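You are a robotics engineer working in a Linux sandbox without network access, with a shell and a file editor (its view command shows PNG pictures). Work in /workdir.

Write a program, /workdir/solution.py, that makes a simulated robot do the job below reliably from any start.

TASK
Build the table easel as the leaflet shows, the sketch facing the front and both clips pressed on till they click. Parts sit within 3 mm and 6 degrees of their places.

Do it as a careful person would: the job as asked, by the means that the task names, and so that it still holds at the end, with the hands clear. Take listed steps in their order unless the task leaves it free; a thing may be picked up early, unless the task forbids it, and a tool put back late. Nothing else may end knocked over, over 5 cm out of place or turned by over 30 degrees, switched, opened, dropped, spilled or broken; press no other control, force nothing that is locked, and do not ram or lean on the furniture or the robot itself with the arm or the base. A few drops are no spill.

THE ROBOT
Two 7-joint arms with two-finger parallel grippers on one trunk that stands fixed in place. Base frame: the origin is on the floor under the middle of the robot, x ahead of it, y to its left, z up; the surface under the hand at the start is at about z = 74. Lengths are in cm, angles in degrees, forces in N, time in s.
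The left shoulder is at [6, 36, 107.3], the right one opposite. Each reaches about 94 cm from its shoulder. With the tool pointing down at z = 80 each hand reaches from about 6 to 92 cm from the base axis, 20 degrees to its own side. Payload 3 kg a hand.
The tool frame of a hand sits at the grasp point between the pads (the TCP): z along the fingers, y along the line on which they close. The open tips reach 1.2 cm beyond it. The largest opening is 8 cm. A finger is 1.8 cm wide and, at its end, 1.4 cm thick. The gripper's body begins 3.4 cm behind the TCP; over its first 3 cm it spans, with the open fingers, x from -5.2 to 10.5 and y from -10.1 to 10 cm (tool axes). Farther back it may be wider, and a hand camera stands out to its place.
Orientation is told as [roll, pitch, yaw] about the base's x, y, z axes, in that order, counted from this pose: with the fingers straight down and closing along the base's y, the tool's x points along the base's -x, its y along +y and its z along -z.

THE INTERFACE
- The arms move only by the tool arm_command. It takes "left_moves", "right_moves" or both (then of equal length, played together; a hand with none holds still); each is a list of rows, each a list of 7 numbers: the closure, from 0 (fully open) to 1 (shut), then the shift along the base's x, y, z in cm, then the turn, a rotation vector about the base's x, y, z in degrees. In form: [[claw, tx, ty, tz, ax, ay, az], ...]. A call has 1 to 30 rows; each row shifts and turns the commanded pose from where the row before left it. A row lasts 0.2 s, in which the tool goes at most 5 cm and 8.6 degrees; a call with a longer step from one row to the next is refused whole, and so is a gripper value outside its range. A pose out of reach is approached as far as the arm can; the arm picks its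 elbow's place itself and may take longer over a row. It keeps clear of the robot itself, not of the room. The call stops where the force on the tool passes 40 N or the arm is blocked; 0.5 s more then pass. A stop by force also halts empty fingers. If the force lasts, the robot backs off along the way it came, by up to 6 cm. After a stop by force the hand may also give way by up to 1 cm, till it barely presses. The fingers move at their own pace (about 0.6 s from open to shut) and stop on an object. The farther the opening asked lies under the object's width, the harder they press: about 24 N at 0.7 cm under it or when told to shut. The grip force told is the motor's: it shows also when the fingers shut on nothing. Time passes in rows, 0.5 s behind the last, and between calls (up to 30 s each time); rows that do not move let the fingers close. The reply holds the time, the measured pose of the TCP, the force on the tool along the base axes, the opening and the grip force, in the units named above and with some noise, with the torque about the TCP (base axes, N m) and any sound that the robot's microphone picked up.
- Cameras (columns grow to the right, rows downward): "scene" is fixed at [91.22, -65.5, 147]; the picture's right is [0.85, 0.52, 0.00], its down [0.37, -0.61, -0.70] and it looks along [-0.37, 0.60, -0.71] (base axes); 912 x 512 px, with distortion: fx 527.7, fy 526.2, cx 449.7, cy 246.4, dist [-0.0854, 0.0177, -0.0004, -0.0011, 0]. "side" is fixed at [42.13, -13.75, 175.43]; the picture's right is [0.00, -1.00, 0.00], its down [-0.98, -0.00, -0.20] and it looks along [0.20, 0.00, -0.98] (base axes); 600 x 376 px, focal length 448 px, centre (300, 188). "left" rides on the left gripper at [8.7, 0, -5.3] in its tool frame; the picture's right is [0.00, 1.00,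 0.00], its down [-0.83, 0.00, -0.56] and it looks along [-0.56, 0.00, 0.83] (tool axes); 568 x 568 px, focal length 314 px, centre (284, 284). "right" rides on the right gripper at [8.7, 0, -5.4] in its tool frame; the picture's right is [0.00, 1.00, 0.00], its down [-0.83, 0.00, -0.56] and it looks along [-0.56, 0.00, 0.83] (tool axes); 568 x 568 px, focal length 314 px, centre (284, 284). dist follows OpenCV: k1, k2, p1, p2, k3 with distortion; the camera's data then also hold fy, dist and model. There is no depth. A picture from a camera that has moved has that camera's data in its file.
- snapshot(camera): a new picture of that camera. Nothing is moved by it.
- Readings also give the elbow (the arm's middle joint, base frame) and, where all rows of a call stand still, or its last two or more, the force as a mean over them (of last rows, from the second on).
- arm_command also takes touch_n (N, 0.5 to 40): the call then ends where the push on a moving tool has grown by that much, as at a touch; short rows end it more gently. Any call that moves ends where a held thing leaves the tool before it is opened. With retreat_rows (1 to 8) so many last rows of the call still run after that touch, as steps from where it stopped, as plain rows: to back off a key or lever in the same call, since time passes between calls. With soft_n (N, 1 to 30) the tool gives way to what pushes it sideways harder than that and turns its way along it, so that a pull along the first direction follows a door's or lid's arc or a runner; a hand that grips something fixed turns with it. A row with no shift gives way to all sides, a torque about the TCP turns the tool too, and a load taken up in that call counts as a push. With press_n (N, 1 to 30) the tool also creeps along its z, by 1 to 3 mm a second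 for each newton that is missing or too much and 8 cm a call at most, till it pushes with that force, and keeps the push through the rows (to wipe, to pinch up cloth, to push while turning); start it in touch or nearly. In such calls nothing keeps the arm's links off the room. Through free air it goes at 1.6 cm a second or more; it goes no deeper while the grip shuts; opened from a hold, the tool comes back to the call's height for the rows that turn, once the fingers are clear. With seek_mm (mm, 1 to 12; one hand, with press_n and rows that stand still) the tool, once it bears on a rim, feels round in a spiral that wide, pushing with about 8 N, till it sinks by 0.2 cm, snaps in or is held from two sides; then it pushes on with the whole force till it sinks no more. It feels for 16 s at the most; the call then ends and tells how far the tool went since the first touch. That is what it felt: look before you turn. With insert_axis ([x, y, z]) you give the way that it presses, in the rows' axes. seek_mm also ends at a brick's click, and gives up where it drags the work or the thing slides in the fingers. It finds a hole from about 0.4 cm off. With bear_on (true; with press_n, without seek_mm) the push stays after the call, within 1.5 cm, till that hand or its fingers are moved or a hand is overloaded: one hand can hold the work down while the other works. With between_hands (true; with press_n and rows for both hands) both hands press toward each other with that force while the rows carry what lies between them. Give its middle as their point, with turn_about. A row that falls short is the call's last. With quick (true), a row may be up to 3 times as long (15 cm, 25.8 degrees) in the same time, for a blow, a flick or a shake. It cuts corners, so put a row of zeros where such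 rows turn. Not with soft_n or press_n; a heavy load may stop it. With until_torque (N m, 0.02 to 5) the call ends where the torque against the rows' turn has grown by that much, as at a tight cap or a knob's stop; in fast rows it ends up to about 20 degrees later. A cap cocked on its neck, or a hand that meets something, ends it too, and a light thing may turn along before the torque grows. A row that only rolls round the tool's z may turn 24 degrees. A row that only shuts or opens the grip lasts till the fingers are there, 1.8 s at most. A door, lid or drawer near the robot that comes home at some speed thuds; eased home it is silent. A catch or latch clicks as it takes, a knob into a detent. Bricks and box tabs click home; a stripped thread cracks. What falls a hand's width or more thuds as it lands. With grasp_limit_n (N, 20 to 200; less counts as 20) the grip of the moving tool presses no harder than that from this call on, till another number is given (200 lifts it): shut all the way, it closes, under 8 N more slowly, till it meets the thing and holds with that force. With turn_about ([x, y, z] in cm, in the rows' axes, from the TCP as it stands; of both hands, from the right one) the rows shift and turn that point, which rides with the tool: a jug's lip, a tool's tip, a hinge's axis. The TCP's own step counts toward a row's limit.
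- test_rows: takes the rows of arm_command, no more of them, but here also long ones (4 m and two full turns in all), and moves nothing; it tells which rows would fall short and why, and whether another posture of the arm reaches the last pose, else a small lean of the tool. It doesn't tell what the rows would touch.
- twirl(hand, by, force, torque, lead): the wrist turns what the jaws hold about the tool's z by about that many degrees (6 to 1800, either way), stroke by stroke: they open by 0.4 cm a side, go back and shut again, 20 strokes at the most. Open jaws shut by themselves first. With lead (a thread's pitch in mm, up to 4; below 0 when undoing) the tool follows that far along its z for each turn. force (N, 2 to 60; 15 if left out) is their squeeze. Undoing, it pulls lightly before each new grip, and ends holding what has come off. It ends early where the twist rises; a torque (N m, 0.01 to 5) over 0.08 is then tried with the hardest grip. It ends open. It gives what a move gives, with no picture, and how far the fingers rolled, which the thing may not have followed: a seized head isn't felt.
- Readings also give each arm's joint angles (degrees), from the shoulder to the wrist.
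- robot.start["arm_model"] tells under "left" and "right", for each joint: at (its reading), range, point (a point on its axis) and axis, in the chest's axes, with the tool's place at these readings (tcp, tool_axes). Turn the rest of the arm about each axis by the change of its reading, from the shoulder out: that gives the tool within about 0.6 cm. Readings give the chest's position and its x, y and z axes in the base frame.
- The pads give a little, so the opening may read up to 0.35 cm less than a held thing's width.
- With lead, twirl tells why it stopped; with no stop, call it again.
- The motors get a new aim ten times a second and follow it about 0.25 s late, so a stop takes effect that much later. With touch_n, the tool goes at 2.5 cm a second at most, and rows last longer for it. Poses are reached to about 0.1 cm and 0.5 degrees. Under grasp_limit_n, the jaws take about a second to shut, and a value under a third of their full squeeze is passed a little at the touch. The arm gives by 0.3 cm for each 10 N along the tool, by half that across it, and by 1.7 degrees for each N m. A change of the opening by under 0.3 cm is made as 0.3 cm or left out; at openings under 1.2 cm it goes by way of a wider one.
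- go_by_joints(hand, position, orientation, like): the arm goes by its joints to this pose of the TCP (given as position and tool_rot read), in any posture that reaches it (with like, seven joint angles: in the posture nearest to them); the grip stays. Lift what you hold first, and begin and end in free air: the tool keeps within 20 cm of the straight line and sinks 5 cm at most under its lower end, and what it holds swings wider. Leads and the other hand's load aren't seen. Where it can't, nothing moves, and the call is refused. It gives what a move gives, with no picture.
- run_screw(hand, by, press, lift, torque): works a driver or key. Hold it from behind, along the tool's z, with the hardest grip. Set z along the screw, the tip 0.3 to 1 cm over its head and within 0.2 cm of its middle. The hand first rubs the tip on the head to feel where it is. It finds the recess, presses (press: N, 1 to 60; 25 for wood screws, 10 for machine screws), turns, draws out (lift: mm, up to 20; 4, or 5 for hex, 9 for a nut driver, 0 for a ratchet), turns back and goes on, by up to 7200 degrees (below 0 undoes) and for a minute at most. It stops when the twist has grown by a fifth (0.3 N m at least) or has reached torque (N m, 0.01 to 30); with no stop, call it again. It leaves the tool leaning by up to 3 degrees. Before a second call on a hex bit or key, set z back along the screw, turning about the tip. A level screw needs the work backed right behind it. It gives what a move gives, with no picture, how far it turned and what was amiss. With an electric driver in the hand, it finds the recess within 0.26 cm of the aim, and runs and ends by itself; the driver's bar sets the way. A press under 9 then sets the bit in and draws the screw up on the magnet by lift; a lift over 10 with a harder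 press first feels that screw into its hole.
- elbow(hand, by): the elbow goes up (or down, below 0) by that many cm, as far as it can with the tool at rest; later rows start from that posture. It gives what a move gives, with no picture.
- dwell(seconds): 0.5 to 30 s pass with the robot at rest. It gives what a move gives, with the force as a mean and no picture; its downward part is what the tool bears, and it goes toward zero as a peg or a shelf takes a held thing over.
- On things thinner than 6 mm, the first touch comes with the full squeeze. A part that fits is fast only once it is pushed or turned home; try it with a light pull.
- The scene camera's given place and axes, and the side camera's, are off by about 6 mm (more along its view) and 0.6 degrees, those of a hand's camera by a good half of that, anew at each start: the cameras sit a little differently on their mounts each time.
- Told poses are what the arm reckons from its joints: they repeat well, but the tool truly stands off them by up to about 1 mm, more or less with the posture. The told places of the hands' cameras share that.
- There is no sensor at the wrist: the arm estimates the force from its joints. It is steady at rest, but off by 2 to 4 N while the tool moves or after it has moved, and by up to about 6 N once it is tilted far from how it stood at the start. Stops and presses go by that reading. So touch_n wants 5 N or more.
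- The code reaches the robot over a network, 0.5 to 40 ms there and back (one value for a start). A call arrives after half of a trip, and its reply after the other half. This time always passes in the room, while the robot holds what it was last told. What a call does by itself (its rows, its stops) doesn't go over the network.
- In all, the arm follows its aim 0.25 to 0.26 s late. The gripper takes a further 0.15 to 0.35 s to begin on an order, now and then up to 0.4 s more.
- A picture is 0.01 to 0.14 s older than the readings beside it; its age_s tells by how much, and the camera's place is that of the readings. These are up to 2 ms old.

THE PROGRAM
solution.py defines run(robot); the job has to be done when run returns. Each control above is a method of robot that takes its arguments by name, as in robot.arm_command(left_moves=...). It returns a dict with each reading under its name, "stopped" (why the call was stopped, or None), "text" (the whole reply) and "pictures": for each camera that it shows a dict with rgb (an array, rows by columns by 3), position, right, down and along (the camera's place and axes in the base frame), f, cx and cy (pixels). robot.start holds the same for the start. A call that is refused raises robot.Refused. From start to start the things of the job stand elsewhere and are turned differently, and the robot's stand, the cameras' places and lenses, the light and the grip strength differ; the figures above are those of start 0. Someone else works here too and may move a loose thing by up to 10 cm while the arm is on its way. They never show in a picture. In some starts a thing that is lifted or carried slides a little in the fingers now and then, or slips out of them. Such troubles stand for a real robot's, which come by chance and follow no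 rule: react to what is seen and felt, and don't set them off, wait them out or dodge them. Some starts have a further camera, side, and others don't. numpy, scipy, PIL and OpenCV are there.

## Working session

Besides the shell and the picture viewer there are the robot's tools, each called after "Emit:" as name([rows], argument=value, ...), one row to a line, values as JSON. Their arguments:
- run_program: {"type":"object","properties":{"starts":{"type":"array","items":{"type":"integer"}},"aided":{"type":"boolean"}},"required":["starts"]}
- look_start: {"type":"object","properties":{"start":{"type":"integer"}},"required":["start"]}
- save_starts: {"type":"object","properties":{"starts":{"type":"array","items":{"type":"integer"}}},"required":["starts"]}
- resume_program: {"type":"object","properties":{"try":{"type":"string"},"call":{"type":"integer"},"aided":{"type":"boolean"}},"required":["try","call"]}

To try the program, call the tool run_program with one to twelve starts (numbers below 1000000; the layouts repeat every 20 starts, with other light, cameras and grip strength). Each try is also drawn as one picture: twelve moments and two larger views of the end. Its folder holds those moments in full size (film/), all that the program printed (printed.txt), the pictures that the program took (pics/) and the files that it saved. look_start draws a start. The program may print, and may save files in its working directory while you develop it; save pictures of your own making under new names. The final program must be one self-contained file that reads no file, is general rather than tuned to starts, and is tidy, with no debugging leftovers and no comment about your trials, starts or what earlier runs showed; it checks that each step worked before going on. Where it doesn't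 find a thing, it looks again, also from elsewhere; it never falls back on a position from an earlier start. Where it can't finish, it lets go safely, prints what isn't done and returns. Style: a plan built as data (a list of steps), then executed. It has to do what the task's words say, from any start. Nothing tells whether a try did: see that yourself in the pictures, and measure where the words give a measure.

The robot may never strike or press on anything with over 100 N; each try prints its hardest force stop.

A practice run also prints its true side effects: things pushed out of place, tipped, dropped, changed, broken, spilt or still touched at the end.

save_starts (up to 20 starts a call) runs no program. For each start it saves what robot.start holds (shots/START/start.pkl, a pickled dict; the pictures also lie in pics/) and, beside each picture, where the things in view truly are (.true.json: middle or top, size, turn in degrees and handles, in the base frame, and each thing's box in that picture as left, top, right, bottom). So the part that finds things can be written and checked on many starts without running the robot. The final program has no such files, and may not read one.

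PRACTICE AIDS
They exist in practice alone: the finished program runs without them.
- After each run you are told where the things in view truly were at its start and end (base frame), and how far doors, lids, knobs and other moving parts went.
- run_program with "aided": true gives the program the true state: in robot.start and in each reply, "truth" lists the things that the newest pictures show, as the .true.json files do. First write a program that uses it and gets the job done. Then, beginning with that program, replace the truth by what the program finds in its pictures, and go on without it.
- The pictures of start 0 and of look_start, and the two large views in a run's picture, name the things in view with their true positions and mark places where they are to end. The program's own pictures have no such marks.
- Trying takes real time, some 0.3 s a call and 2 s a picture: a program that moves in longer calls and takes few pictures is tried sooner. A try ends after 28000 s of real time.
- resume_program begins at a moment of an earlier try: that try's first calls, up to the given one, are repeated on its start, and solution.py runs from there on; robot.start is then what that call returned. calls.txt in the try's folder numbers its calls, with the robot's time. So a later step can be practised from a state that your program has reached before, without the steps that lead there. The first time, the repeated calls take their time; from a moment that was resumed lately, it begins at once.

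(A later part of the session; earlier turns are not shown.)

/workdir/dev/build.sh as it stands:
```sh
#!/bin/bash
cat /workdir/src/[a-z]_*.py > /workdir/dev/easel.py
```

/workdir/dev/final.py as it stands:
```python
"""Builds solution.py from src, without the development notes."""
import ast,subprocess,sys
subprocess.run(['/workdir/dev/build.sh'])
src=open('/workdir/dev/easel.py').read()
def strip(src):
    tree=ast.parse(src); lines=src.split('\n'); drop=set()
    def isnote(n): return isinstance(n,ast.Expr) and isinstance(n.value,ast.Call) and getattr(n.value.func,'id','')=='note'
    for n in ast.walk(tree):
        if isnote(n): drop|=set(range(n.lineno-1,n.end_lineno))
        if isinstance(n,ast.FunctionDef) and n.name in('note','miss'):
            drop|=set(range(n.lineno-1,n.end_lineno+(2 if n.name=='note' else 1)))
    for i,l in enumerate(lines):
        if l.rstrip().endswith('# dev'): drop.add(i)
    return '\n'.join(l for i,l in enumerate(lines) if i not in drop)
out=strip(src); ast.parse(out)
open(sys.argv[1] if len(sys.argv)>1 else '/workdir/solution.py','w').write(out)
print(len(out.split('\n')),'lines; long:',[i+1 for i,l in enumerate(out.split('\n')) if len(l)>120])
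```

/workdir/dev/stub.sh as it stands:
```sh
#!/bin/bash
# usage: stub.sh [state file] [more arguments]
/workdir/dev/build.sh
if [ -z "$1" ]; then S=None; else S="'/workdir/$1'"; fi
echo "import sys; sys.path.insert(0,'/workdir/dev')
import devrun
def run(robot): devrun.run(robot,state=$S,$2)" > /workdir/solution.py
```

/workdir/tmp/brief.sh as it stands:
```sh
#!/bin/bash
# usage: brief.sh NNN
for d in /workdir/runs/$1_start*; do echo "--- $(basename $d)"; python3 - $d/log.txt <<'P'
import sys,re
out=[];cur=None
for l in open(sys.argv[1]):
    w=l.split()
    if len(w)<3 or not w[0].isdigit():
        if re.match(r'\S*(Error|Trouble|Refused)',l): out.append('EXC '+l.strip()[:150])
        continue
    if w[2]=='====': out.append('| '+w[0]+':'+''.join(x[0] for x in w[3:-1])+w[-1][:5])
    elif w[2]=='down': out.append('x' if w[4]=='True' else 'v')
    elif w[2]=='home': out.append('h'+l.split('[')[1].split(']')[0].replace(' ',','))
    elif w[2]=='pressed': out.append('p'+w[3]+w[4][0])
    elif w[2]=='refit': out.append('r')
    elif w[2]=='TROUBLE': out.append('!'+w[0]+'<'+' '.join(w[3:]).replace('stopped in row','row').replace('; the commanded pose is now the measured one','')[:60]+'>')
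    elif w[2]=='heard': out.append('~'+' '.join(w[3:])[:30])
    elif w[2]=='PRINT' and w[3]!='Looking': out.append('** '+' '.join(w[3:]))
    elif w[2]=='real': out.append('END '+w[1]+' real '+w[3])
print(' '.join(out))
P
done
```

```bash
cd /workdir && cp -r src tmp/src_v12 && python3 dev/final.py tmp/final_try.py && dev/stub.sh && cat solution.py
```

```text
2476 lines; long: []
import sys; sys.path.insert(0,'/workdir/dev')
import devrun
def run(robot): devrun.run(robot,state=None,)
```

Emit:
run_program(starts=[152,153,154,155,157,158,163,164,166,167,168,169], aided=true)

```text
start 152: the program ran to its end; ended at 625 s after 497 calls; force stops 0; side effects: none; picture: runs/050_start152/film.png
truly, at the start (base frame, cm): easel base middle [54.6, 3.5, 75.0], turned -92.0 degrees; easel side middle [66.7, 35.0, 82.1], turned -87.0 degrees; easel side middle [67.0, 27.0, 82.1], turned -87.0 degrees; cross rail middle [56.9, 30.6, 76.2], turned -87.0 degrees; cross rail middle [40.8, 10.6, 75.4], turned -111.0 degrees; pencil ledge middle [47.0, -16.2, 75.1], turned -27.0 degrees; drawing board middle [71.2, -25.5, 82.2], turned -110.0 degrees; stump cup middle [72.4, 5.6, 77.0], turned -140.0 degrees; board clip middle [65.8, -19.3, 77.9], turned -110.0 degrees; board clip middle [63.1, -26.8, 77.9], turned -110.0 degrees; board holder middle [67.5, -24.1, 76.0], turned -110.0 degrees; slotted rack middle [61.9, 30.8, 74.9], turned -87.0 degrees; eraser pack middle [67.0, -42.0, 74.9], turned -83.0 degrees; brown mailer left inner wall middle [49.6, -46.6, 74.1], turned to 0.0 degrees (shut 90.0, open 0.0); easel leaflet middle [88.8, -2.9, 87.3], turned -89.0 degrees; brown mailer left wall top middle [49.6, -49.5, 74.1], turned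 to 0.0 degrees (shut 90.0, open 0.0)
truly, at the end (base frame, cm): easel base middle [54.6, 3.5, 75.0], turned -92.0 degrees; easel side middle [54.8, 12.0, 82.3], turned -92.0 degrees; easel side middle [54.5, 0.0, 82.3], turned -92.0 degrees; cross rail middle [56.8, 5.9, 88.4], turned -92.0 degrees; cross rail middle [59.4, 5.8, 78.0], turned -92.0 degrees; pencil ledge middle [50.6, 6.1, 78.9], turned -92.0 degrees; drawing board middle [54.0, 6.1, 86.8], turned -92.0 degrees; stump cup middle [57.4, -5.8, 77.8], turned 179.0 degrees; board clip middle [56.6, 11.5, 93.5], turned -92.0 degrees; board clip middle [56.3, 0.5, 93.5], turned -92.0 degrees; slotted rack middle [61.9, 30.8, 74.9], turned -87.0 degrees; brown mailer left inner wall middle [49.6, -46.6, 74.1], turned to 0.0 degrees (shut 90.0, open 0.0)
truly, parts that move: brown mailer left inner wall turns from 90 (shut) to 0 (open) degrees: 0 at the start, 0 to 0 on the way, 0 at the end; brown mailer left wall top turns from 90 (shut) to 0 (open) degrees: 0 at the start, 0 to 0 on the way, 0 at the end; brown mailer left back ear turns from 90 (shut) to 0 (open) degrees: 0 at the start, 0 to 0 on the way, 0 at the end; brown mailer left front ear turns from 90 (shut) to 0 (open) degrees: -0 at the start, -0 to -0 on the way, -0 at the end; brown mailer front wall turns from 90 (shut) to 0 (open) degrees: 0 at the start, 0 to 0 on the way, 0 at the end; brown mailer left outer wall turns from 90 (shut) to 0 (open) degrees: -0 at the start, -0 to -0 on the way, -0 at the end; brown mailer left lid wing turns from 90 (shut) to 0 (open) degrees: 0 at the start, 0 to 0 on the way, 0 at the end
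The easel is built.

start 153: the program ran to its end; ended at 668 s after 531 calls; force stops 0; side effects: none; picture: runs/050_start153/film.png
truly, at the start (base frame, cm): easel base middle [52.0, -8.6, 75.0], turned 78.0 degrees; easel side middle [59.1, 19.8, 82.1], turned -88.0 degrees; easel side middle [59.4, 11.8, 82.1], turned -88.0 degrees; cross rail middle [49.3, 15.4, 76.2], turned -88.0 degrees; cross rail middle [35.7, 16.5, 75.4], turned 114.0 degrees; pencil ledge middle [36.6, -17.5, 75.1], turned -95.0 degrees; drawing board middle [59.6, -35.2, 82.2], turned -57.0 degrees; stump cup middle [40.5, -41.2, 77.0], turned 50.0 degrees; board clip middle [51.4, -35.8, 77.9], turned -57.0 degrees; board clip middle [55.8, -42.5, 77.9], turned -57.0 degrees; board holder middle [56.2, -37.4, 76.0], turned -57.0 degrees; slotted rack middle [54.3, 15.6, 74.9], turned -88.0 degrees; easel leaflet middle [80.9, -20.0, 87.3], turned -98.0 degrees; eraser pack middle [62.0, -57.0, 74.9], turned -83.0 degrees; brown mailer left inner wall middle [44.6, -61.6, 74.1], turned to 0.0 degrees (shut 90.0, open 0.0)
truly, at the end (base frame, cm): easel base middle [52.1, -8.6, 75.0], turned 78.0 degrees; easel side middle [52.8, -5.1, 82.3], turned 78.0 degrees; easel side middle [50.3, -16.9, 82.3], turned 78.0 degrees; cross rail middle [46.9, -10.0, 78.0], turned -102.0 degrees; cross rail middle [49.5, -10.6, 88.4], turned 78.0 degrees; pencil ledge middle [55.5, -11.9, 78.9], turned 78.0 degrees; drawing board middle [52.2, -11.1, 86.8], turned 78.0 degrees; stump cup middle [51.1, 1.1, 77.8], turned -12.0 degrees; board clip middle [51.0, -5.3, 93.5], turned 78.0 degrees; board clip middle [48.7, -16.0, 93.5], turned -102.0 degrees; slotted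 rack middle [54.3, 15.6, 74.9], turned -88.0 degrees; board holder middle [56.2, -37.4, 76.0], turned -57.0 degrees
truly, parts that move: brown mailer left inner wall turns from 90 (shut) to 0 (open) degrees: 0 at the start, 0 to 0 on the way, 0 at the end; brown mailer left outer wall turns from 90 (shut) to 0 (open) degrees: -0 at the start, -0 to -0 on the way, -0 at the end; brown mailer left back ear turns from 90 (shut) to 0 (open) degrees: 0 at the start, 0 to 0 on the way, 0 at the end; brown mailer left front ear turns from 90 (shut) to 0 (open) degrees: -0 at the start, -0 to -0 on the way, -0 at the end; brown mailer left wall top turns from 90 (shut) to 0 (open) degrees: 0 at the start, 0 to 0 on the way, 0 at the end; brown mailer left lid wing turns from 90 (shut) to 0 (open) degrees: 0 at the start, 0 to 0 on the way, 0 at the end
The easel is built.

start 154: the program ran to its end; ended at 624 s after 498 calls; force stops 0; side effects: none; picture: runs/050_start154/film.png
truly, at the start (base frame, cm): easel base middle [54.8, -4.8, 75.0], turned 26.0 degrees; easel side middle [55.9, 24.0, 82.1], turned -88.0 degrees; easel side middle [56.1, 16.0, 82.1], turned -88.0 degrees; cross rail middle [46.0, 19.7, 76.2], turned -88.0 degrees; cross rail middle [41.0, 19.6, 76.2], turned -88.0 degrees; pencil ledge middle [35.4, -4.0, 75.1], turned -98.0 degrees; drawing board middle [58.5, -31.2, 82.2], turned -89.0 degrees; stump cup middle [37.2, -34.7, 77.0], turned -8.0 degrees; board clip middle [51.2, -27.2, 77.9], turned -89.0 degrees; board clip middle [51.3, -35.2, 77.9], turned -89.0 degrees; slotted rack middle [51.0, 19.9, 74.9], turned -88.0 degrees; board holder middle [54.5, -31.2, 76.0], turned -89.0 degrees; eraser pack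 middle [62.0, -52.0, 74.9], turned -83.0 degrees; easel leaflet middle [83.1, -9.1, 87.3], turned -86.0 degrees; brown mailer left inner wall middle [44.6, -56.6, 74.1], turned to 0.0 degrees (shut 90.0, open 0.0); brown mailer left wall top middle [44.6, -59.5, 74.1], turned to 0.0 degrees (shut 90.0, open 0.0)
truly, at the end (base frame, cm): easel base middle [54.8, -4.8, 75.0], turned 26.0 degrees; easel side middle [58.0, -3.3, 82.3], turned 26.0 degrees; easel side middle [47.2, -8.6, 82.3], turned 26.0 degrees; cross rail middle [50.5, -1.7, 78.0], turned -154.0 degrees; cross rail middle [51.6, -4.0, 88.4], turned 27.0 degrees; pencil ledge middle [54.4, -9.5, 78.9], turned 26.0 degrees; drawing board middle [52.8, -6.5, 86.8], turned 26.0 degrees; stump cup middle [61.7, 2.0, 77.8], turned 27.0 degrees; board clip middle [56.7, -1.9, 93.5], turned 27.0 degrees; board clip middle [46.8, -6.8, 93.5], turned 26.0 degrees; slotted rack middle [51.0, 19.9, 74.9], turned -88.0 degrees; board holder middle [54.5, -31.2, 76.0], turned -89.0 degrees
truly, parts that move: brown mailer left inner wall turns from 90 (shut) to 0 (open) degrees: 0 at the start, 0 to 0 on the way, 0 at the end; brown mailer left wall top turns from 90 (shut) to 0 (open) degrees: 0 at the start, 0 to 0 on the way, 0 at the end; brown mailer left front ear turns from 90 (shut) to 0 (open) degrees: -0 at the start, -0 to -0 on the way, -0 at the end; brown mailer left outer wall turns from 90 (shut) to 0 (open) degrees: -0 at the start, -0 to -0 on the way, -0 at the end; brown mailer left back ear turns from 90 (shut) to 0 (open) degrees: 0 at the start, 0 to 0 on the way, 0 at the end; brown mailer left lid wing turns from 90 (shut) to 0 (open) degrees: 0 at the start, 0 to 0 on the way,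 0 at the end; brown mailer front wall turns from 90 (shut) to 0 (open) degrees: 0 at the start, 0 to 0 on the way, 0 at the end
The easel is built.

start 155: the program did not end by itself; ended at 540 s after 353 calls; force stops 0; side effects: none; picture: runs/050_start155/film.png
truly, at the start (base frame, cm): easel base middle [61.8, 3.3, 75.0], turned 96.0 degrees; easel side middle [69.0, 30.2, 82.1], turned -90.0 degrees; easel side middle [69.0, 22.2, 82.1], turned -90.0 degrees; cross rail middle [44.8, 27.1, 75.4], turned 54.0 degrees; cross rail middle [45.6, 7.6, 75.4], turned 61.0 degrees; pencil ledge middle [48.9, -19.7, 75.1], turned -167.0 degrees; drawing board middle [71.6, -29.2, 82.2], turned -85.0 degrees; stump cup middle [79.0, -14.8, 77.0], turned 41.0 degrees; board clip middle [64.1, -25.7, 77.9], turned -85.0 degrees; board clip middle [64.8, -33.7, 77.9], turned -85.0 degrees; board holder middle [67.6, -29.5, 76.0], turned -85.0 degrees; slotted rack middle [64.0, 26.2, 74.9], turned -90.0 degrees; brown mailer left inner wall middle [54.6, -51.6, 74.1], turned to 0.0 degrees (shut 90.0, open 0.0); eraser pack middle [72.0, -47.0, 74.9], turned -83.0 degrees; brown mailer left wall top middle [54.6, -54.5, 74.1], turned to 0.0 degrees (shut 90.0, open 0.0); brown mailer left outer wall middle [54.6, -57.5, 74.1], turned to -0.0 degrees (shut 90.0, open 0.0)
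truly, at the end (base frame, cm): easel base middle [61.8, 3.3, 75.0], turned 96.0 degrees; easel side middle [61.4, 6.8, 82.3], turned 96.0 degrees; easel side middle [62.7, -5.1, 82.3], turned 96.0 degrees; cross rail middle [59.8, 0.6, 88.4], turned -84.0 degrees; cross rail middle [57.3, 0.3, 78.0], turned -84.0 degrees; pencil ledge middle [65.9, 1.3, 78.9], turned 96.0 degrees; drawing board middle [71.6, -29.2, 82.2], turned -85.0 degrees; stump cup middle [79.0, -14.8, 77.0], turned 41.0 degrees; board clip middle [64.1, -25.7, 77.9], turned -85.0 degrees; board clip middle [64.8, -33.7, 77.9], turned -85.0 degrees; slotted rack middle [64.0, 26.2, 74.9], turned -90.0 degrees; board holder middle [67.6, -29.5, 76.0], turned -85.0 degrees; eraser pack middle [72.0, -47.0, 74.9], turned -83.0 degrees
truly, parts that move: brown mailer left inner wall turns from 90 (shut) to 0 (open) degrees: 0 at the start, 0 to 0 on the way, 0 at the end; brown mailer left wall top turns from 90 (shut) to 0 (open) degrees: 0 at the start, 0 to 0 on the way, 0 at the end; brown mailer left outer wall turns from 90 (shut) to 0 (open) degrees: -0 at the start, -0 to -0 on the way, -0 at the end; brown mailer left front ear turns from 90 (shut) to 0 (open) degrees: -0 at the start, -0 to -0 on the way, -0 at the end; brown mailer front wall turns from 90 (shut) to 0 (open) degrees: 0 at the start, 0 to 0 on the way, 0 at the end; brown mailer left back ear turns from 90 (shut) to 0 (open) degrees: 0 at the start, 0 to 0 on the way, 0 at the end; brown mailer left lid wing turns from 90 (shut) to 0 (open) degrees: 0 at the start, 0 to 0 on the way, 0 at the end

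start 157: the program ran to its end; ended at 1373 s after 755 calls; force stops 0; side effects: ez cup on the floor; picture: runs/050_start157/film.png
truly, at the start (base frame, cm): easel base middle [63.1, 0.3, 75.0], turned -87.0 degrees; easel side middle [68.9, 29.2, 82.1], turned -89.0 degrees; easel side middle [69.1, 21.2, 82.1], turned -89.0 degrees; cross rail middle [45.7, 22.6, 75.4], turned -99.0 degrees; cross rail middle [54.0, 24.8, 76.2], turned -89.0 degrees; pencil ledge middle [41.5, -1.2, 75.1], turned 96.0 degrees; drawing board middle [66.2, -26.7, 82.2], turned -86.0 degrees; stump cup middle [48.6, -0.9, 77.0], turned -173.0 degrees; board clip middle [58.7, -23.2, 77.9], turned -86.0 degrees; board clip middle [59.3, -31.2, 77.9], turned -86.0 degrees; board holder middle [62.2, -26.9, 76.0], turned -86.0 degrees; slotted rack middle [64.0, 25.0, 74.9], turned -89.0 degrees; eraser pack middle [72.0, -47.0, 74.9], turned -83.0 degrees; brown mailer left inner wall middle [54.6, -51.6, 74.1], turned to 0.0 degrees (shut 90.0, open 0.0); brown mailer left wall top middle [54.6, -54.5, 74.1], turned to 0.0 degrees (shut 90.0, open 0.0); brown mailer left back ear middle [63.0, -57.9, 74.1], turned to 0.0 degrees (shut 90.0, open 0.0)
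truly, at the end (base frame, cm): easel base middle [63.1, 0.3, 75.0], turned -87.0 degrees; easel side middle [62.5, 8.8, 82.3], turned -87.0 degrees; easel side middle [63.2, -3.2, 82.3], turned -87.0 degrees; cross rail middle [67.7, 3.0, 78.0], turned -87.0 degrees; cross rail middle [65.1, 2.9, 88.4], turned -87.0 degrees; pencil ledge middle [58.9, 2.5, 78.9], turned -87.0 degrees; drawing board middle [62.3, 2.8, 86.8], turned -87.0 degrees; stump cup middle [-10.0, -36.7, 1.8], turned 164.0 degrees; board clip middle [64.3, 8.4, 93.5], turned -87.0 degrees; board clip middle [65.0, -2.6, 93.5], turned -86.0 degrees; board holder middle [62.2, -26.9, 76.0], turned -86.0 degrees; slotted rack middle [64.0, 25.0, 74.9], turned -89.0 degrees
truly, parts that move: brown mailer left inner wall turns from 90 (shut) to 0 (open) degrees: 0 at the start, 0 to 0 on the way, 0 at the end; brown mailer left wall top turns from 90 (shut) to 0 (open) degrees: 0 at the start, 0 to 0 on the way, 0 at the end; brown mailer left back ear turns from 90 (shut) to 0 (open) degrees: 0 at the start, 0 to 0 on the way, 0 at the end; brown mailer left outer wall turns from 90 (shut) to 0 (open) degrees: -0 at the start, -0 to -0 on the way, -0 at the end; brown mailer left front ear turns from 90 (shut) to 0 (open) degrees: -0 at the start, -0 to -0 on the way, -0 at the end; brown mailer front wall turns from 90 (shut) to 0 (open) degrees: 0 at the start, 0 to 0 on the way, 0 at the end; brown mailer left lid wing turns from 90 (shut) to 0 (open) degrees: 0 at the start, 0 to 0 on the way, 0 at the end; brown mailer lid turns from 90 (shut) to 0 (open) degrees: -0 at the start, -0 to -0 on the way, -0 at the end
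Not done: cup.

start 158: the program ran to its end; ended at 569 s after 474 calls; force stops 0; side effects: none; picture: runs/050_start158/film.png
truly, at the start (base frame, cm): easel base middle [59.2, 1.6, 75.0], turned -177.0 degrees; easel side middle [65.9, 28.3, 82.1], turned -84.0 degrees; easel side middle [66.7, 20.4, 82.1], turned -84.0 degrees; cross rail middle [56.4, 23.3, 76.2], turned -84.0 degrees; cross rail middle [42.0, 22.1, 75.4], turned 113.0 degrees; pencil ledge middle [40.7, -1.9, 75.1], turned -100.0 degrees; drawing board middle [69.2, -19.9, 82.2], turned -93.0 degrees; stump cup middle [40.1, -29.5, 77.0], turned -37.0 degrees; board clip middle [62.3, -15.5, 77.9], turned -93.0 degrees; board clip middle [61.8, -23.5, 77.9], turned -93.0 degrees; slotted rack middle [61.3, 23.8, 74.9], turned -84.0 degrees; board holder middle [65.2, -19.7, 76.0], turned -93.0 degrees; brown mailer left inner wall middle [49.6, -51.6, 74.1], turned to 0.0 degrees (shut 90.0, open 0.0); eraser pack middle [67.0, -47.0, 74.9], turned -83.0 degrees; brown mailer left wall top middle [49.6, -54.5, 74.1], turned to 0.0 degrees (shut 90.0, open 0.0); easel leaflet middle [90.1, 6.3, 87.3], turned -86.0 degrees
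truly, at the end (base frame, cm): easel base middle [59.2, 1.7, 75.0], turned -177.0 degrees; easel side middle [67.7, 2.1, 82.3], turned -177.0 degrees; easel side middle [55.7, 1.5, 82.3], turned -177.0 degrees; cross rail middle [61.9, -2.9, 78.0], turned 3.0 degrees; cross rail middle [61.8, -0.4, 88.4], turned -177.0 degrees; pencil ledge middle [61.4, 5.8, 78.9], turned -177.0 degrees; drawing board middle [61.6, 2.4, 86.8], turned -177.0 degrees; stump cup middle [50.1, -1.8, 77.8], turned -177.0 degrees; board clip middle [67.2, 0.3, 93.5], turned -178.0 degrees; board clip middle [56.3, -0.3, 93.5], turned -177.0 degrees; slotted rack middle [61.3, 23.8, 74.9], turned -84.0 degrees; board holder middle [65.2, -19.7, 76.0], turned -93.0 degrees
truly, parts that move: brown mailer left inner wall turns from 90 (shut) to 0 (open) degrees: 0 at the start, 0 to 0 on the way, 0 at the end; brown mailer left wall top turns from 90 (shut) to 0 (open) degrees: 0 at the start, 0 to 0 on the way, 0 at the end; brown mailer left outer wall turns from 90 (shut) to 0 (open) degrees: -0 at the start, -0 to -0 on the way, -0 at the end; brown mailer left front ear turns from 90 (shut) to 0 (open) degrees: -0 at the start, -0 to -0 on the way, -0 at the end; brown mailer front wall turns from 90 (shut) to 0 (open) degrees: 0 at the start, 0 to 0 on the way, 0 at the end; brown mailer left back ear turns from 90 (shut) to 0 (open) degrees: 0 at the start, 0 to 0 on the way, 0 at the end; brown mailer left lid wing turns from 90 (shut) to 0 (open) degrees: 0 at the start, 0 to 0 on the way, 0 at the end
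The easel is built.

start 163: the program ran to its end; ended at 683 s after 512 calls; force stops 0; side effects: none; picture: runs/050_start163/film.png
truly, at the start (base frame, cm): easel base middle [65.5, 0.0, 75.0], turned -90.0 degrees; easel side middle [74.5, 26.9, 82.1], turned -98.0 degrees; easel side middle [73.4, 19.0, 82.1], turned -98.0 degrees; cross rail middle [50.6, 16.2, 74.4], turned -91.0 degrees; cross rail middle [54.3, 20.9, 74.4], turned 87.0 degrees; pencil ledge middle [61.3, -27.6, 75.1], turned 91.0 degrees; drawing board middle [81.4, -29.4, 82.2], turned -93.0 degrees; stump cup middle [85.9, 1.8, 77.0], turned 13.0 degrees; board clip middle [74.4, -25.1, 77.9], turned -93.0 degrees; board clip middle [74.0, -33.1, 77.9], turned -93.0 degrees; slotted rack middle [69.0, 23.6, 74.9], turned -98.0 degrees; board holder middle [77.4, -29.3, 76.0], turned -93.0 degrees; brown mailer left inner wall middle [59.6, -51.6, 74.1], turned to 0.0 degrees (shut 90.0, open 0.0)
truly, at the end (base frame, cm): easel base middle [65.5, 0.0, 75.0], turned -90.0 degrees; easel side middle [65.4, 8.5, 82.3], turned -90.0 degrees; easel side middle [65.4, -3.5, 82.3], turned -90.0 degrees; cross rail middle [70.2, 2.5, 78.0], turned 90.0 degrees; cross rail middle [67.7, 2.5, 88.4], turned -90.0 degrees; pencil ledge middle [61.4, 2.5, 78.9], turned -90.0 degrees; drawing board middle [64.8, 2.5, 86.8], turned -90.0 degrees; stump cup middle [68.5, -9.2, 77.8], turned -180.0 degrees; board clip middle [67.3, 8.0, 93.5], turned -90.0 degrees; board clip middle [67.3, -3.0, 93.5], turned -90.0 degrees
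truly, parts that move: brown mailer left inner wall turns from 90 (shut) to 0 (open) degrees: 0 at the start, 0 to 0 on the way, 0 at the end; brown mailer left outer wall turns from 90 (shut) to 0 (open) degrees: -0 at the start, -0 to -0 on the way, -0 at the end; brown mailer left back ear turns from 90 (shut) to 0 (open) degrees: 0 at the start, 0 to 0 on the way, 0 at the end; brown mailer left lid wing turns from 90 (shut) to 0 (open) degrees: 0 at the start, 0 to 0 on the way, 0 at the end; brown mailer left wall top turns from 90 (shut) to 0 (open) degrees: 0 at the start, 0 to 0 on the way, 0 at the end; brown mailer left front ear turns from 90 (shut) to 0 (open) degrees: -0 at the start, -0 to -0 on the way, -0 at the end; brown mailer front wall turns from 90 (shut) to 0 (open) degrees: 0 at the start, 0 to 0 on the way, 0 at the end
The easel is built.

start 164: the program ran to its end; ended at 600 s after 485 calls; force stops 0; side effects: none; picture: runs/050_start164/film.png
truly, at the start (base frame, cm): easel base middle [52.0, 10.3, 75.0], turned 2.0 degrees; easel side middle [60.2, 36.0, 82.1], turned -83.0 degrees; easel side middle [61.2, 28.1, 82.1], turned -83.0 degrees; cross rail middle [39.4, 27.8, 75.4], turned 84.0 degrees; cross rail middle [45.9, 30.2, 76.2], turned -83.0 degrees; pencil ledge middle [43.0, -3.6, 75.1], turned 9.0 degrees; drawing board middle [61.2, -21.7, 82.2], turned -98.0 degrees; stump cup middle [69.1, 7.4, 77.0], turned -131.0 degrees; board clip middle [54.7, -16.7, 77.9], turned -98.0 degrees; board clip middle [53.5, -24.7, 77.9], turned -98.0 degrees; board holder middle [57.2, -21.2, 76.0], turned -98.0 degrees; slotted rack middle [55.8, 31.4, 74.9], turned -83.0 degrees; eraser pack middle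 [62.0, -37.0, 74.9], turned -83.0 degrees; easel leaflet middle [86.0, 21.0, 87.3], turned -95.0 degrees; brown mailer left inner wall middle [44.6, -41.6, 74.1], turned to 0.0 degrees (shut 90.0, open 0.0); brown mailer left back ear middle [53.0, -47.9, 74.1], turned to 0.0 degrees (shut 90.0, open 0.0)
truly, at the end (base frame, cm): easel base middle [52.0, 10.3, 75.0], turned 1.0 degrees; easel side middle [55.5, 10.4, 82.3], turned 1.0 degrees; easel side middle [43.4, 10.1, 82.3], turned 1.0 degrees; cross rail middle [49.4, 12.5, 88.4], turned 1.0 degrees; cross rail middle [49.3, 15.1, 78.0], turned -179.0 degrees; pencil ledge middle [49.5, 6.3, 78.9], turned 1.0 degrees; drawing board middle [49.5, 9.7, 86.8], turned 1.0 degrees; stump cup middle [61.1, 13.6, 77.8], turned -178.0 degrees; board clip middle [44.0, 11.9, 93.5], turned 1.0 degrees; board clip middle [55.0, 12.2, 93.5], turned 1.0 degrees; slotted rack middle [55.8, 31.4, 74.9], turned -83.0 degrees; board holder middle [57.6, -21.2, 76.0], turned -98.0 degrees; brown mailer left inner wall middle [44.6, -41.6, 74.1], turned to 0.0 degrees (shut 90.0, open 0.0); brown mailer left wall top middle [44.6, -44.5, 74.1], turned to 0.0 degrees (shut 90.0, open 0.0); eraser pack middle [62.0, -37.0, 74.9], turned -83.0 degrees; brown mailer left outer wall middle [44.6, -47.5, 74.1], turned to -0.0 degrees (shut 90.0, open 0.0)
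truly, parts that move: brown mailer left inner wall turns from 90 (shut) to 0 (open) degrees: 0 at the start, 0 to 0 on the way, 0 at the end; brown mailer left back ear turns from 90 (shut) to 0 (open) degrees: 0 at the start, 0 to 0 on the way, 0 at the end; brown mailer left wall top turns from 90 (shut) to 0 (open) degrees: 0 at the start, 0 to 0 on the way, 0 at the end; brown mailer left outer wall turns from 90 (shut) to 0 (open) degrees: -0 at the start, -0 to -0 on the way, -0 at the end; brown mailer left lid wing turns from 90 (shut) to 0 (open) degrees: 0 at the start, 0 to 0 on the way, 0 at the end; brown mailer front wall turns from 90 (shut) to 0 (open) degrees: 0 at the start, 0 to 0 on the way, 0 at the end; brown mailer left front ear turns from 90 (shut) to 0 (open) degrees: -0 at the start, -0 to -0 on the way, -0 at the end; brown mailer right front ear turns from 90 (shut) to 0 (open) degrees: -0 at the start, -0 to -0 on the way, -0 at the end
The easel is built.

start 166: the program ran to its end; ended at 628 s after 472 calls; force stops 0; side effects: none; picture: runs/050_start166/film.png
truly, at the start (base frame, cm): easel base middle [54.5, 10.6, 75.0], turned -83.0 degrees; easel side middle [59.1, 37.6, 82.1], turned -90.0 degrees; easel side middle [59.1, 29.6, 82.1], turned -90.0 degrees; cross rail middle [49.1, 33.7, 76.2], turned -90.0 degrees; cross rail middle [37.1, 32.5, 75.4], turned -87.0 degrees; pencil ledge middle [40.2, 1.3, 75.1], turned -100.0 degrees; drawing board middle [71.3, -15.9, 82.2], turned -102.0 degrees; stump cup middle [67.7, 15.0, 77.0], turned 48.0 degrees; board clip middle [65.0, -10.6, 77.9], turned -102.0 degrees; board clip middle [63.4, -18.4, 77.9], turned -102.0 degrees; board holder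 middle [67.4, -15.1, 76.0], turned -102.0 degrees; eraser pack middle [67.0, -37.0, 74.9], turned -83.0 degrees; slotted rack middle [54.1, 33.6, 74.9], turned -90.0 degrees; brown mailer left inner wall middle [49.6, -41.6, 74.1], turned to 0.0 degrees (shut 90.0, open 0.0); brown mailer left wall top middle [49.6, -44.5, 74.1], turned to 0.0 degrees (shut 90.0, open 0.0); brown mailer left back ear middle [58.0, -47.9, 74.1], turned to 0.0 degrees (shut 90.0, open 0.0)
truly, at the end (base frame, cm): easel base middle [54.5, 10.6, 75.0], turned -83.0 degrees; easel side middle [53.4, 19.0, 82.3], turned -83.0 degrees; easel side middle [54.8, 7.1, 82.3], turned -83.0 degrees; cross rail middle [58.9, 13.6, 78.0], turned -83.0 degrees; cross rail middle [56.3, 13.3, 88.4], turned -83.0 degrees; pencil ledge middle [50.1, 12.6, 78.9], turned -83.0 degrees; drawing board middle [53.5, 13.1, 86.8], turned -83.0 degrees; stump cup middle [58.5, 1.9, 77.8], turned 6.0 degrees; board clip middle [55.3, 18.8, 93.5], turned -83.0 degrees; board clip middle [56.5, 7.9, 93.5], turned -83.0 degrees; slotted rack middle [54.1, 33.6, 74.9], turned -90.0 degrees; brown mailer left inner wall middle [49.6, -41.6, 74.1], turned to 0.0 degrees (shut 90.0, open 0.0); brown mailer left wall top middle [49.6, -44.5, 74.1], turned to 0.0 degrees (shut 90.0, open 0.0)
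truly, parts that move: brown mailer left inner wall turns from 90 (shut) to 0 (open) degrees: 0 at the start, 0 to 0 on the way, 0 at the end; brown mailer left wall top turns from 90 (shut) to 0 (open) degrees: 0 at the start, 0 to 0 on the way, 0 at the end; brown mailer left back ear turns from 90 (shut) to 0 (open) degrees: 0 at the start, 0 to 0 on the way, 0 at the end; brown mailer left outer wall turns from 90 (shut) to 0 (open) degrees: -0 at the start, -0 to -0 on the way, -0 at the end; brown mailer left front ear turns from 90 (shut) to 0 (open) degrees: -0 at the start, -0 to -0 on the way, -0 at the end; brown mailer front wall turns from 90 (shut) to 0 (open) degrees: 0 at the start, 0 to 0 on the way, 0 at the end; brown mailer right front ear turns from 90 (shut) to 0 (open) degrees: -0 at the start, -0 to -0 on the way, -0 at the end; brown mailer left lid wing turns from 90 (shut) to 0 (open) degrees: 0 at the start, 0 to 0 on the way, 0 at the end
The easel is built.

start 167: the program ran to its end; ended at 895 s after 637 calls; force stops 0; side effects: none; picture: runs/050_start167/film.png
truly, at the start (base frame, cm): easel base middle [49.0, 7.0, 75.0], turned -15.0 degrees; easel side middle [49.7, 34.5, 82.1], turned -91.0 degrees; easel side middle [49.5, 26.5, 82.1], turned -91.0 degrees; cross rail middle [39.6, 30.8, 76.2], turned -91.0 degrees; cross rail middle [27.6, 25.1, 75.4], turned -86.0 degrees; pencil ledge middle [29.3, 5.0, 75.1], turned -91.0 degrees; drawing board middle [57.4, -15.2, 82.2], turned -62.0 degrees; stump cup middle [29.2, -12.8, 77.0], turned 65.0 degrees; board clip middle [49.2, -15.1, 77.9], turned -62.0 degrees; board clip middle [53.0, -22.2, 77.9], turned -62.0 degrees; board holder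 middle [53.9, -17.1, 76.0], turned -62.0 degrees; slotted rack middle [44.6, 30.7, 74.9], turned -91.0 degrees; eraser pack middle [57.0, -42.0, 74.9], turned -83.0 degrees; easel leaflet middle [76.7, 3.6, 87.3], turned -87.0 degrees; brown mailer left inner wall middle [39.6, -46.6, 74.1], turned to 0.0 degrees (shut 90.0, open 0.0)
truly, at the end (base frame, cm): easel base middle [49.0, 6.9, 75.0], turned -15.0 degrees; easel side middle [40.8, 9.1, 82.3], turned -15.0 degrees; easel side middle [52.4, 6.0, 82.3], turned -15.0 degrees; cross rail middle [47.2, 9.7, 88.4], turned 165.0 degrees; cross rail middle [47.9, 12.2, 78.0], turned -15.0 degrees; pencil ledge middle [45.6, 3.7, 78.9], turned -15.0 degrees; drawing board middle [46.5, 7.0, 86.8], turned -15.0 degrees; stump cup middle [58.7, 7.4, 77.8], turned -105.0 degrees; board clip middle [41.8, 10.7, 93.5], turned -15.0 degrees; board clip middle [52.5, 7.8, 93.5], turned -15.0 degrees; slotted rack middle [44.6, 30.7, 74.9], turned -91.0 degrees; board holder middle [53.9, -17.1, 76.0], turned -62.0 degrees; eraser pack middle [57.0, -42.0, 74.9], turned -83.0 degrees; brown mailer left inner wall middle [39.6, -46.6, 74.1], turned to 0.0 degrees (shut 90.0, open 0.0)
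truly, parts that move: brown mailer left inner wall turns from 90 (shut) to 0 (open) degrees: 0 at the start, 0 to 0 on the way, 0 at the end; brown mailer left wall top turns from 90 (shut) to 0 (open) degrees: 0 at the start, 0 to 0 on the way, 0 at the end; brown mailer left back ear turns from 90 (shut) to 0 (open) degrees: 0 at the start, 0 to 0 on the way, 0 at the end; brown mailer left outer wall turns from 90 (shut) to 0 (open) degrees: -0 at the start, -0 to -0 on the way, -0 at the end; brown mailer left front ear turns from 90 (shut) to 0 (open) degrees: -0 at the start, -0 to -0 on the way, -0 at the end; brown mailer front wall turns from 90 (shut) to 0 (open) degrees: 0 at the start, 0 to 0 on the way, 0 at the end; brown mailer left lid wing turns from 90 (shut) to 0 (open) degrees: 0 at the start, 0 to 0 on the way, 0 at the end; brown mailer lid turns from 90 (shut) to 0 (open) degrees: -0 at the start, -0 to -0 on the way, -0 at the end
The easel is built.

start 168: the program ran to its end; ended at 658 s after 500 calls; force stops 0; side effects: none; picture: runs/050_start168/film.png
truly, at the start (base frame, cm): easel base middle [65.8, 4.4, 75.0], turned 45.0 degrees; easel side middle [76.4, 34.7, 82.1], turned -90.0 degrees; easel side middle [76.4, 26.7, 82.1], turned -90.0 degrees; cross rail middle [53.7, 33.1, 75.4], turned -66.0 degrees; cross rail middle [61.4, 30.6, 76.2], turned -90.0 degrees; pencil ledge middle [47.5, -9.4, 75.1], turned -87.0 degrees; drawing board middle [81.4, -21.1, 82.2], turned -80.0 degrees; stump cup middle [63.3, -33.1, 77.0], turned 39.0 degrees; board clip middle [73.6, -18.4, 77.9], turned -80.0 degrees; board clip middle [75.0, -26.2, 77.9], turned -80.0 degrees; board holder middle [77.5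, -21.8, 76.0], turned -80.0 degrees; slotted rack middle [71.4, 30.7, 74.9], turned -90.0 degrees; brown mailer left inner wall middle [59.6, -46.6, 74.1], turned to 0.0 degrees (shut 90.0, open 0.0); eraser pack middle [77.0, -42.0, 74.9], turned -83.0 degrees; brown mailer left wall top middle [59.6, -49.5, 74.1], turned to 0.0 degrees (shut 90.0, open 0.0); easel leaflet middle [96.4, 1.7, 87.3], turned -91.0 degrees
truly, at the end (base frame, cm): easel base middle [65.8, 4.4, 75.0], turned 45.0 degrees; easel side middle [68.3, 6.8, 82.3], turned 45.0 degrees; easel side middle [59.8, -1.7, 82.3], turned 45.0 degrees; cross rail middle [60.7, 5.9, 78.0], turned 45.0 degrees; cross rail middle [62.5, 4.1, 88.4], turned 45.0 degrees; pencil ledge middle [66.9, -0.3, 78.9], turned 45.0 degrees; drawing board middle [64.6, 2.2, 86.8], turned 45.0 degrees; stump cup middle [70.2, 13.0, 77.8], turned -46.0 degrees; board clip middle [66.7, 7.8, 93.5], turned -135.0 degrees; board clip middle [59.0, 0.0, 93.5], turned -135.0 degrees
truly, parts that move: brown mailer left inner wall turns from 90 (shut) to 0 (open) degrees: 0 at the start, 0 to 0 on the way, 0 at the end; brown mailer left wall top turns from 90 (shut) to 0 (open) degrees: 0 at the start, 0 to 0 on the way, 0 at the end; brown mailer left outer wall turns from 90 (shut) to 0 (open) degrees: -0 at the start, -0 to -0 on the way, -0 at the end; brown mailer left front ear turns from 90 (shut) to 0 (open) degrees: -0 at the start, -0 to -0 on the way, -0 at the end; brown mailer front wall turns from 90 (shut) to 0 (open) degrees: 0 at the start, 0 to 0 on the way, 0 at the end; brown mailer left lid wing turns from 90 (shut) to 0 (open) degrees: 0 at the start, 0 to 0 on the way, 0 at the end; brown mailer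 left back ear turns from 90 (shut) to 0 (open) degrees: 0 at the start, 0 to 0 on the way, 0 at the end
The easel is built.

start 169: the program ran to its end; ended at 601 s after 468 calls; force stops 0; side effects: none; picture: runs/050_start169/film.png
truly, at the start (base frame, cm): easel base middle [53.2, -5.1, 75.0], turned -39.0 degrees; easel side middle [58.1, 22.9, 82.1], turned -93.0 degrees; easel side middle [57.7, 15.0, 82.1], turned -93.0 degrees; cross rail middle [71.5, 10.4, 75.4], turned -105.0 degrees; cross rail middle [42.9, 19.6, 76.2], turned -93.0 degrees; pencil ledge middle [34.1, 3.0, 75.1], turned -79.0 degrees; drawing board middle [63.6, -35.1, 82.2], turned -124.0 degrees; stump cup middle [34.4, -11.6, 77.0], turned -107.0 degrees; board clip middle [59.8, -27.8, 77.9], turned -124.0 degrees; board clip middle [55.4, -34.4, 77.9], turned -124.0 degrees; board holder middle [60.2, -32.9, 76.0], turned -124.0 degrees; easel leaflet middle [86.5, 2.0, 87.3], turned -93.0 degrees; eraser pack middle [62.0, -52.0, 74.9], turned -83.0 degrees; slotted rack middle [52.9, 19.2, 74.9], turned -93.0 degrees; brown mailer left inner wall middle [44.6, -56.6, 74.1], turned to 0.0 degrees (shut 90.0, open 0.0); brown mailer left wall top middle [44.6, -59.5, 74.1], turned to 0.0 degrees (shut 90.0, open 0.0)
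truly, at the end (base frame, cm): easel base middle [53.2, -5.1, 75.0], turned -39.0 degrees; easel side middle [46.6, 0.3, 82.3], turned -39.0 degrees; easel side middle [55.9, -7.3, 82.3], turned -39.0 degrees; cross rail middle [52.7, -1.8, 88.4], turned 141.0 degrees; cross rail middle [54.3, 0.1, 78.0], turned 141.0 degrees; pencil ledge middle [48.7, -6.6, 78.9], turned -39.0 degrees; drawing board middle [50.9, -4.0, 86.8], turned -39.0 degrees; stump cup middle [62.3, -8.5, 77.8], turned -129.0 degrees; board clip middle [48.2, 1.4, 93.5], turned -39.0 degrees; board clip middle [56.7, -5.6, 93.5], turned -39.0 degrees; slotted rack middle [52.9, 19.2, 74.9], turned -93.0 degrees; board holder middle [60.2, -32.9, 76.0], turned -124.0 degrees
truly, parts that move: brown mailer left inner wall turns from 90 (shut) to 0 (open) degrees: 0 at the start, 0 to 0 on the way, 0 at the end; brown mailer left wall top turns from 90 (shut) to 0 (open) degrees: 0 at the start, 0 to 0 on the way, 0 at the end; brown mailer left back ear turns from 90 (shut) to 0 (open) degrees: 0 at the start, 0 to 0 on the way, 0 at the end; brown mailer left front ear turns from 90 (shut) to 0 (open) degrees: -0 at the start, -0 to -0 on the way, -0 at the end; brown mailer left outer wall turns from 90 (shut) to 0 (open) degrees: -0 at the start, -0 to -0 on the way, -0 at the end; brown mailer front wall turns from 90 (shut) to 0 (open) degrees: 0 at the start, 0 to 0 on the way, 0 at the end; brown mailer left lid wing turns from 90 (shut) to 0 (open) degrees: 0 at the start, 0 to 0 on the way, 0 at the end
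The easel is built.
```

```bash
cd /workdir && ls runs/050_start155 && tail -15 runs/050_start155/log.txt | cut -c1-200; tail -5 runs/050_start155/calls.txt | cut -c1-200; cat runs/050_start155/printed.txt; for r in runs/050_start*; do echo $r $(tail -1 $r/log.txt | cut -c1-80); done
```

```text
calls.txt
film
film.png
log.txt
pics
printed.txt
solution.py
state_124.pkl
state_162.pkl
state_215.pkl
state_268.pkl
state_326.pkl
state_88.pkl
315 491s down -0.35 False [0.31 0.04] [[-0.02 0.07] [-0.08 0.1]] [0.4 0.7 1.4]
317 491s measure si 0.85/132.5 si 0.88/197.0 ra 0.90/166.0 ra 0.98/49.0 ba 0.60/308.0 [-0.15 -0.09 -0.02]
317 491s measure si 0.85/130.5 si 0.86/199.0 ra 0.90/166.0 ra 0.98/50.0 ba 0.60/308.0 le 0.73/437.5 [0.01 -0.04 -0.01]
317 491s at [0.29 0.02] [[-0.01 0.06] [-0.04 0.1]] 0.02
319 494s home 0 [0 -0.02] [[-0.07 0.06] [-0.09 0.01]] [-2.8 -0.1 5.4] 0
321 494s measure si 0.83/133.0 si 0.83/189.5 ra 0.86/163.0 ra 1.00/51.5 ba 0.59/310.0 [-0.12 -0.08 -0.01]
321 494s measure si 0.83/132.0 si 0.83/190.5 ra 0.85/164.0 ra 1.00/51.5 ba 0.59/310.0 le 0.72/436.0 [0.01 -0.03 -0.01]
321 494s at [0.03 -0.01] [[-0.04 0.07] [-0.06 0.03]] 0.02
326 499s measure si 0.89/134.0 si 0.90/294.5 ra 0.97/229.0 ra 0.99/75.0 ba 0.72/429.0 [-0.15 -0.11 0]
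326 499s released 0.87 [-0.04 0.03 0.01 0.16 -0.16 -0.17]
326 499s ==== board
326 499s PRINT Looking again, because the board is not to be seen.
326 499s TROUBLE the board is not to be seen
353 540s seeking board 3 False 0.77
353 540s found board 0.77 [71.77 -29.25 82.27] [0 0.01 1]
349 531.6 s snapshot
350 535.9 s arm_command
351 540.3 s arm_command
352 540.3 s snapshot
353 540.4 s snapshot
runs/050_start152 497 625s real 1009.75
runs/050_start153 531 668s real 1076.7
runs/050_start154 498 624s real 1022.41
runs/050_start155 353 540s found board 0.77 [71.77 -29.25 82.27] [0 0.01 1]
runs/050_start157 755 1373s real 1946.49
runs/050_start158 474 569s real 943.45
runs/050_start163 512 683s real 1088.98
runs/050_start164 485 600s real 967.77
runs/050_start166 472 628s real 992.79
runs/050_start167 637 895s real 1360.32
runs/050_start168 500 658s real 1047.52
runs/050_start169 468 601s real 996.78
```

```bash
cd /workdir && tmp/brief.sh 050 | sed 's/ h[-0-9.,]* / /g; s/~snap //g' | cut -c1-900
```

```text
--- 050_start152
| 24:rside v | 63:lside v | 101:lrail v v v v v | 159:trail r v v v v v v | 228:ledge v v | 271:board r v | 309:lclip v v p18T | 354:rclip r v r v p18T | 408:cup | 429:cup v ** The easel is built. END 625s real 1009.75
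--- 050_start153
| 24:lside v | 63:rside v h-0.03 | 104:lrail v v v v v | 165:trail r r v v v v v | 225:ledge v r x v x x x v v | 314:board v | 353:rclip v x p18T | 410:lclip v v p18T | 465:cup r v r ** The easel is built. END 668s real 1076.7
--- 050_start154
| 24:lside v | 63:rside v | 102:lrail v v v v v | 163:trail v v v v | 216:ledge v v | 259:board v | 297:rclip v x v p18T | 356:lclip r v x v r p18F p30F r v p18T | 431:cup v ** The easel is built. END 624s real 1022.41
--- 050_start155
| 88:lside v | 124:rside r r v | 162:lrail v v v v | 215:trail v v v v | 268:ledge r v v r v v | 326:board !326<the board is not to be seen>
--- 050_start157
| 24:rside v | 63:lside v | 101:lrail v v v v | 154:trail v v v v v | 215:ledge v v | 260:board r v r | 300:lclip r v v p18T | 351:rclip v v p18T r | 402:cup ~thud !416<row 7 (right hand): the held thing left the tool> ~thud, thud, thud | 495:cup !495<the cup is not to be seen> | 559:cup !559<the cup is not to be seen> | 623:cup !623<the cup is not to be seen> | 687:cup !687<the cup is not to be seen> ** Not done: cup. END 1373s real 1946.49
--- 050_start158
| 24:rside v | 62:lside v | 100:lrail v v v v v | 161:trail v v v v v | 220:ledge r v v | 263:board v | 302:lclip v v p18T | 353:rclip v v p18T | 407:cup v ** The easel is built. END 569s real 943.45
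--- 050_start163
| 24:rside | 47:rside r r v | 85:lside v | 123:lrail | 151:lrail v v v v v | 200:trail r | 230:trail v v v v | 271:ledge r v v | 315:board v | 354:lclip r v v p18T | 399:rclip v v p18T | 444:cup v ** The easel is built. END 683s real 1088.98
--- 050_start164
| 24:lside r v | 64:rside v | 103:lrail v v v v | 159:trail v v v v | 212:ledge v v | 255:board v | 294:lclip r v x v v p18F p30F | 366:rclip r v v p18T | 417:cup v ** The easel is built. END 600s real 967.77
--- 050_start166
| 24:rside v | 63:lside v | 101:lrail v v v v | 154:trail v v v v | 211:ledge v v | 256:board r v | 295:lclip v v p18T | 347:rclip r v v p18T | 404:cup v ** The easel is built. END 628s real 992.79
--- 050_start167
| 24:rside v | 63:lside r v | 101:lrail v v v v v | 162:trail v v v x v | 224:ledge v v v v v | 289:board v | 328:lclip r v x r x v x v p18T | 408:rclip v v p18T | 459:cup !471<there is no clear way for the left hand> | 478:cup !480<there is no clear way for the left hand> | 502:cup | 514:cup !524<there is no clear way for the left hand> | 534:cup !537<there is no clear way for the left hand> | 560:cup | 572:cup v ** The easel is built. END 895s real 1360.32
--- 050_start168
| 24:lside v | 63:rside v | 101:lrail v v v v | 154:trail v v v v | 207:ledge v v v | 258:board r v | 297:rclip v v p18T | 345:lclip v v p18T | 397:cup !421<something is in the way> | 442:cup r v ** The easel is built. END 658s real 1047.52
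--- 050_start169
| 24:rside v | 63:lside v | 101:lrail v v v v | 154:trail v v v v | 207:ledge r v v h0.03,0.1 | 259:board r v | 297:lclip r v v p18T | 348:rclip r v v p18T | 402:cup r v ** The easel is built. END 601s real 996.78
```

```bash
cd /workdir && free -m; nproc; cat /sys/fs/cgroup/memory.max /sys/fs/cgroup/memory.peak /sys/fs/cgroup/memory.events 2>/dev/null; dmesg 2>/dev/null | tail -5; ulimit -a | grep -i -E 'mem|virt|cpu'; head -60 runs/050_start155/log.txt | cut -c1-160; cat dev/spy.py
```

```text
               total        used        free      shared  buff/cache   available
Mem:            3984         300        3735          13         145        3684
Swap:              0           0           0
2
max locked memory           (kbytes, -l) 8192
max memory size             (kbytes, -m) unlimited
cpu time                   (seconds, -t) unlimited
virtual memory              (kbytes, -v) unlimited
24 26s seeking base 0 False 0
24 26s seeking base 8 False 0.93
24 26s found base 0.93 [61.83 3.32 74.98] [0 0 1]
24 26s seeking rack 0 False 0
24 26s seeking rack 8 False 0.83
24 26s found rack 0.83 [63.93 26.21 74.9] [0 0 1]
24 26s seeking holder 0 False 0
24 26s seeking holder 8 False 0.74
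24 26s found holder 0.74 [67.74 -29.51 76.04] [0 0 1]
24 26s seeking side 6 False 0.88
24 26s found side 0.88 [68.92 30.21 82.11] [0 0 1]
24 26s seeking side 4 False 0.86
24 26s found side 0.86 [68.95 22.22 82.09] [0 0 1]
24 26s seeking board 3 False 0.6
24 26s seeking board 14 False 0.6
24 26s seeking board 3 True 0.6
24 26s seeking board 0 True 0.6
24 26s seeking board 8 True 0.6
24 26s seeking clip 4 False 0.85
24 26s found clip 0.85 [64.25 -25.75 77.92] [0 0.04 1]
24 26s seeking clip 3 False 0.85
24 26s found clip 0.85 [64.87 -33.79 77.95] [0 0.04 1]
24 26s seeking ledge 1 False 0.21
24 26s seeking ledge 14 False 0.85
24 26s found ledge 0.85 [48.95 -19.7 75.17] [0 0 1]
24 26s seeking rail 4 False 0.01
24 26s seeking rail 14 False 0.87
24 26s found rail 0.87 [45.64 7.59 75.39] [0 0.02 1]
24 26s seeking rail 4 False 0.01
24 26s seeking rail 14 False 0.83
24 26s found rail 0.83 [44.72 27.11 75.35] [0 0.01 1]
24 26s seeking cup 1 False 0
24 26s seeking cup 14 False 0.59
24 26s seeking cup 1 True 0.59
24 26s seeking cup 0 True 0.59
24 26s seeking cup 8 True 0.62
50 89s seeking board 3 False 0.5
50 89s seeking board 14 False 0.5
50 89s seeking board 3 True 0.51
50 89s seeking board 0 True 0.51
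50 89s seeking board 8 True 0.51
50 89s seeking cup 1 False 0
50 89s seeking cup 13 False 0.6
50 89s seeking cup 1 True 0.6
50 89s seeking cup 0 True 0.6
50 89s seeking cup 8 True 0.6
62 124s seeking board 3 False 0.53
62 124s seeking board 14 False 0.53
62 124s seeking board 3 True 0.53
62 124s seeking board 0 True 0.53
62 124s seeking board 8 True 0.53
62 124s seeking cup 1 False 0
62 124s seeking cup 14 False 0.56
62 124s seeking cup 1 True 0.56
62 124s seeking cup 0 True 0.56
62 124s seeking cup 8 True 0.57
88 185s seeking board 3 False 0.49
88 185s seeking board 14 False 0.49
88 185s seeking board 3 True 0.49
88 185s seeking board 0 True 0.49
"""Development only: wraps the robot, logs calls and keeps pictures."""
import pickle, numpy as np, time, cv2
class Spy:
    def __init__(s,robot,quiet=False):
        s._r=robot; s.start=robot.start; s.Refused=robot.Refused; s.log=[]; s.n=0; s.last=dict(robot.start); s.tag=''; s.quiet=quiet; s.calls=[]
    def __getattr__(s,name):
        f=getattr(s._r,name)
        def g(**k):
            s.n+=1
            o=f(**k)
            if name=='snapshot':
                p=dict(o['pictures'][k['camera']]); p['rgb']=cv2.imencode('.png',np.asarray(p['rgb']))[1]
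                a=k['camera']; p.update(arm=a,tag=f'{s.n} {s.tag}',truth=o.get('truth'),gap=s.last.get(a+'_finger_gap'),call=s.n); s.log.append(p)
            else:
                s.last.update(o)
            s.calls.append((s.n,name,k,{a:b for a,b in o.items() if a!='pictures'}))
            return o
        return g
    def save(s):
        pickle.dump(dict(start={k:v for k,v in s.start.items() if k!='pictures'},start_pics={h:{k:v for k,v in s.start['pictures'][h].items() if k!='rgb'} for h in s.start['pictures']},pics=s.log,calls=s.calls),open('spy.pkl','wb'))
```

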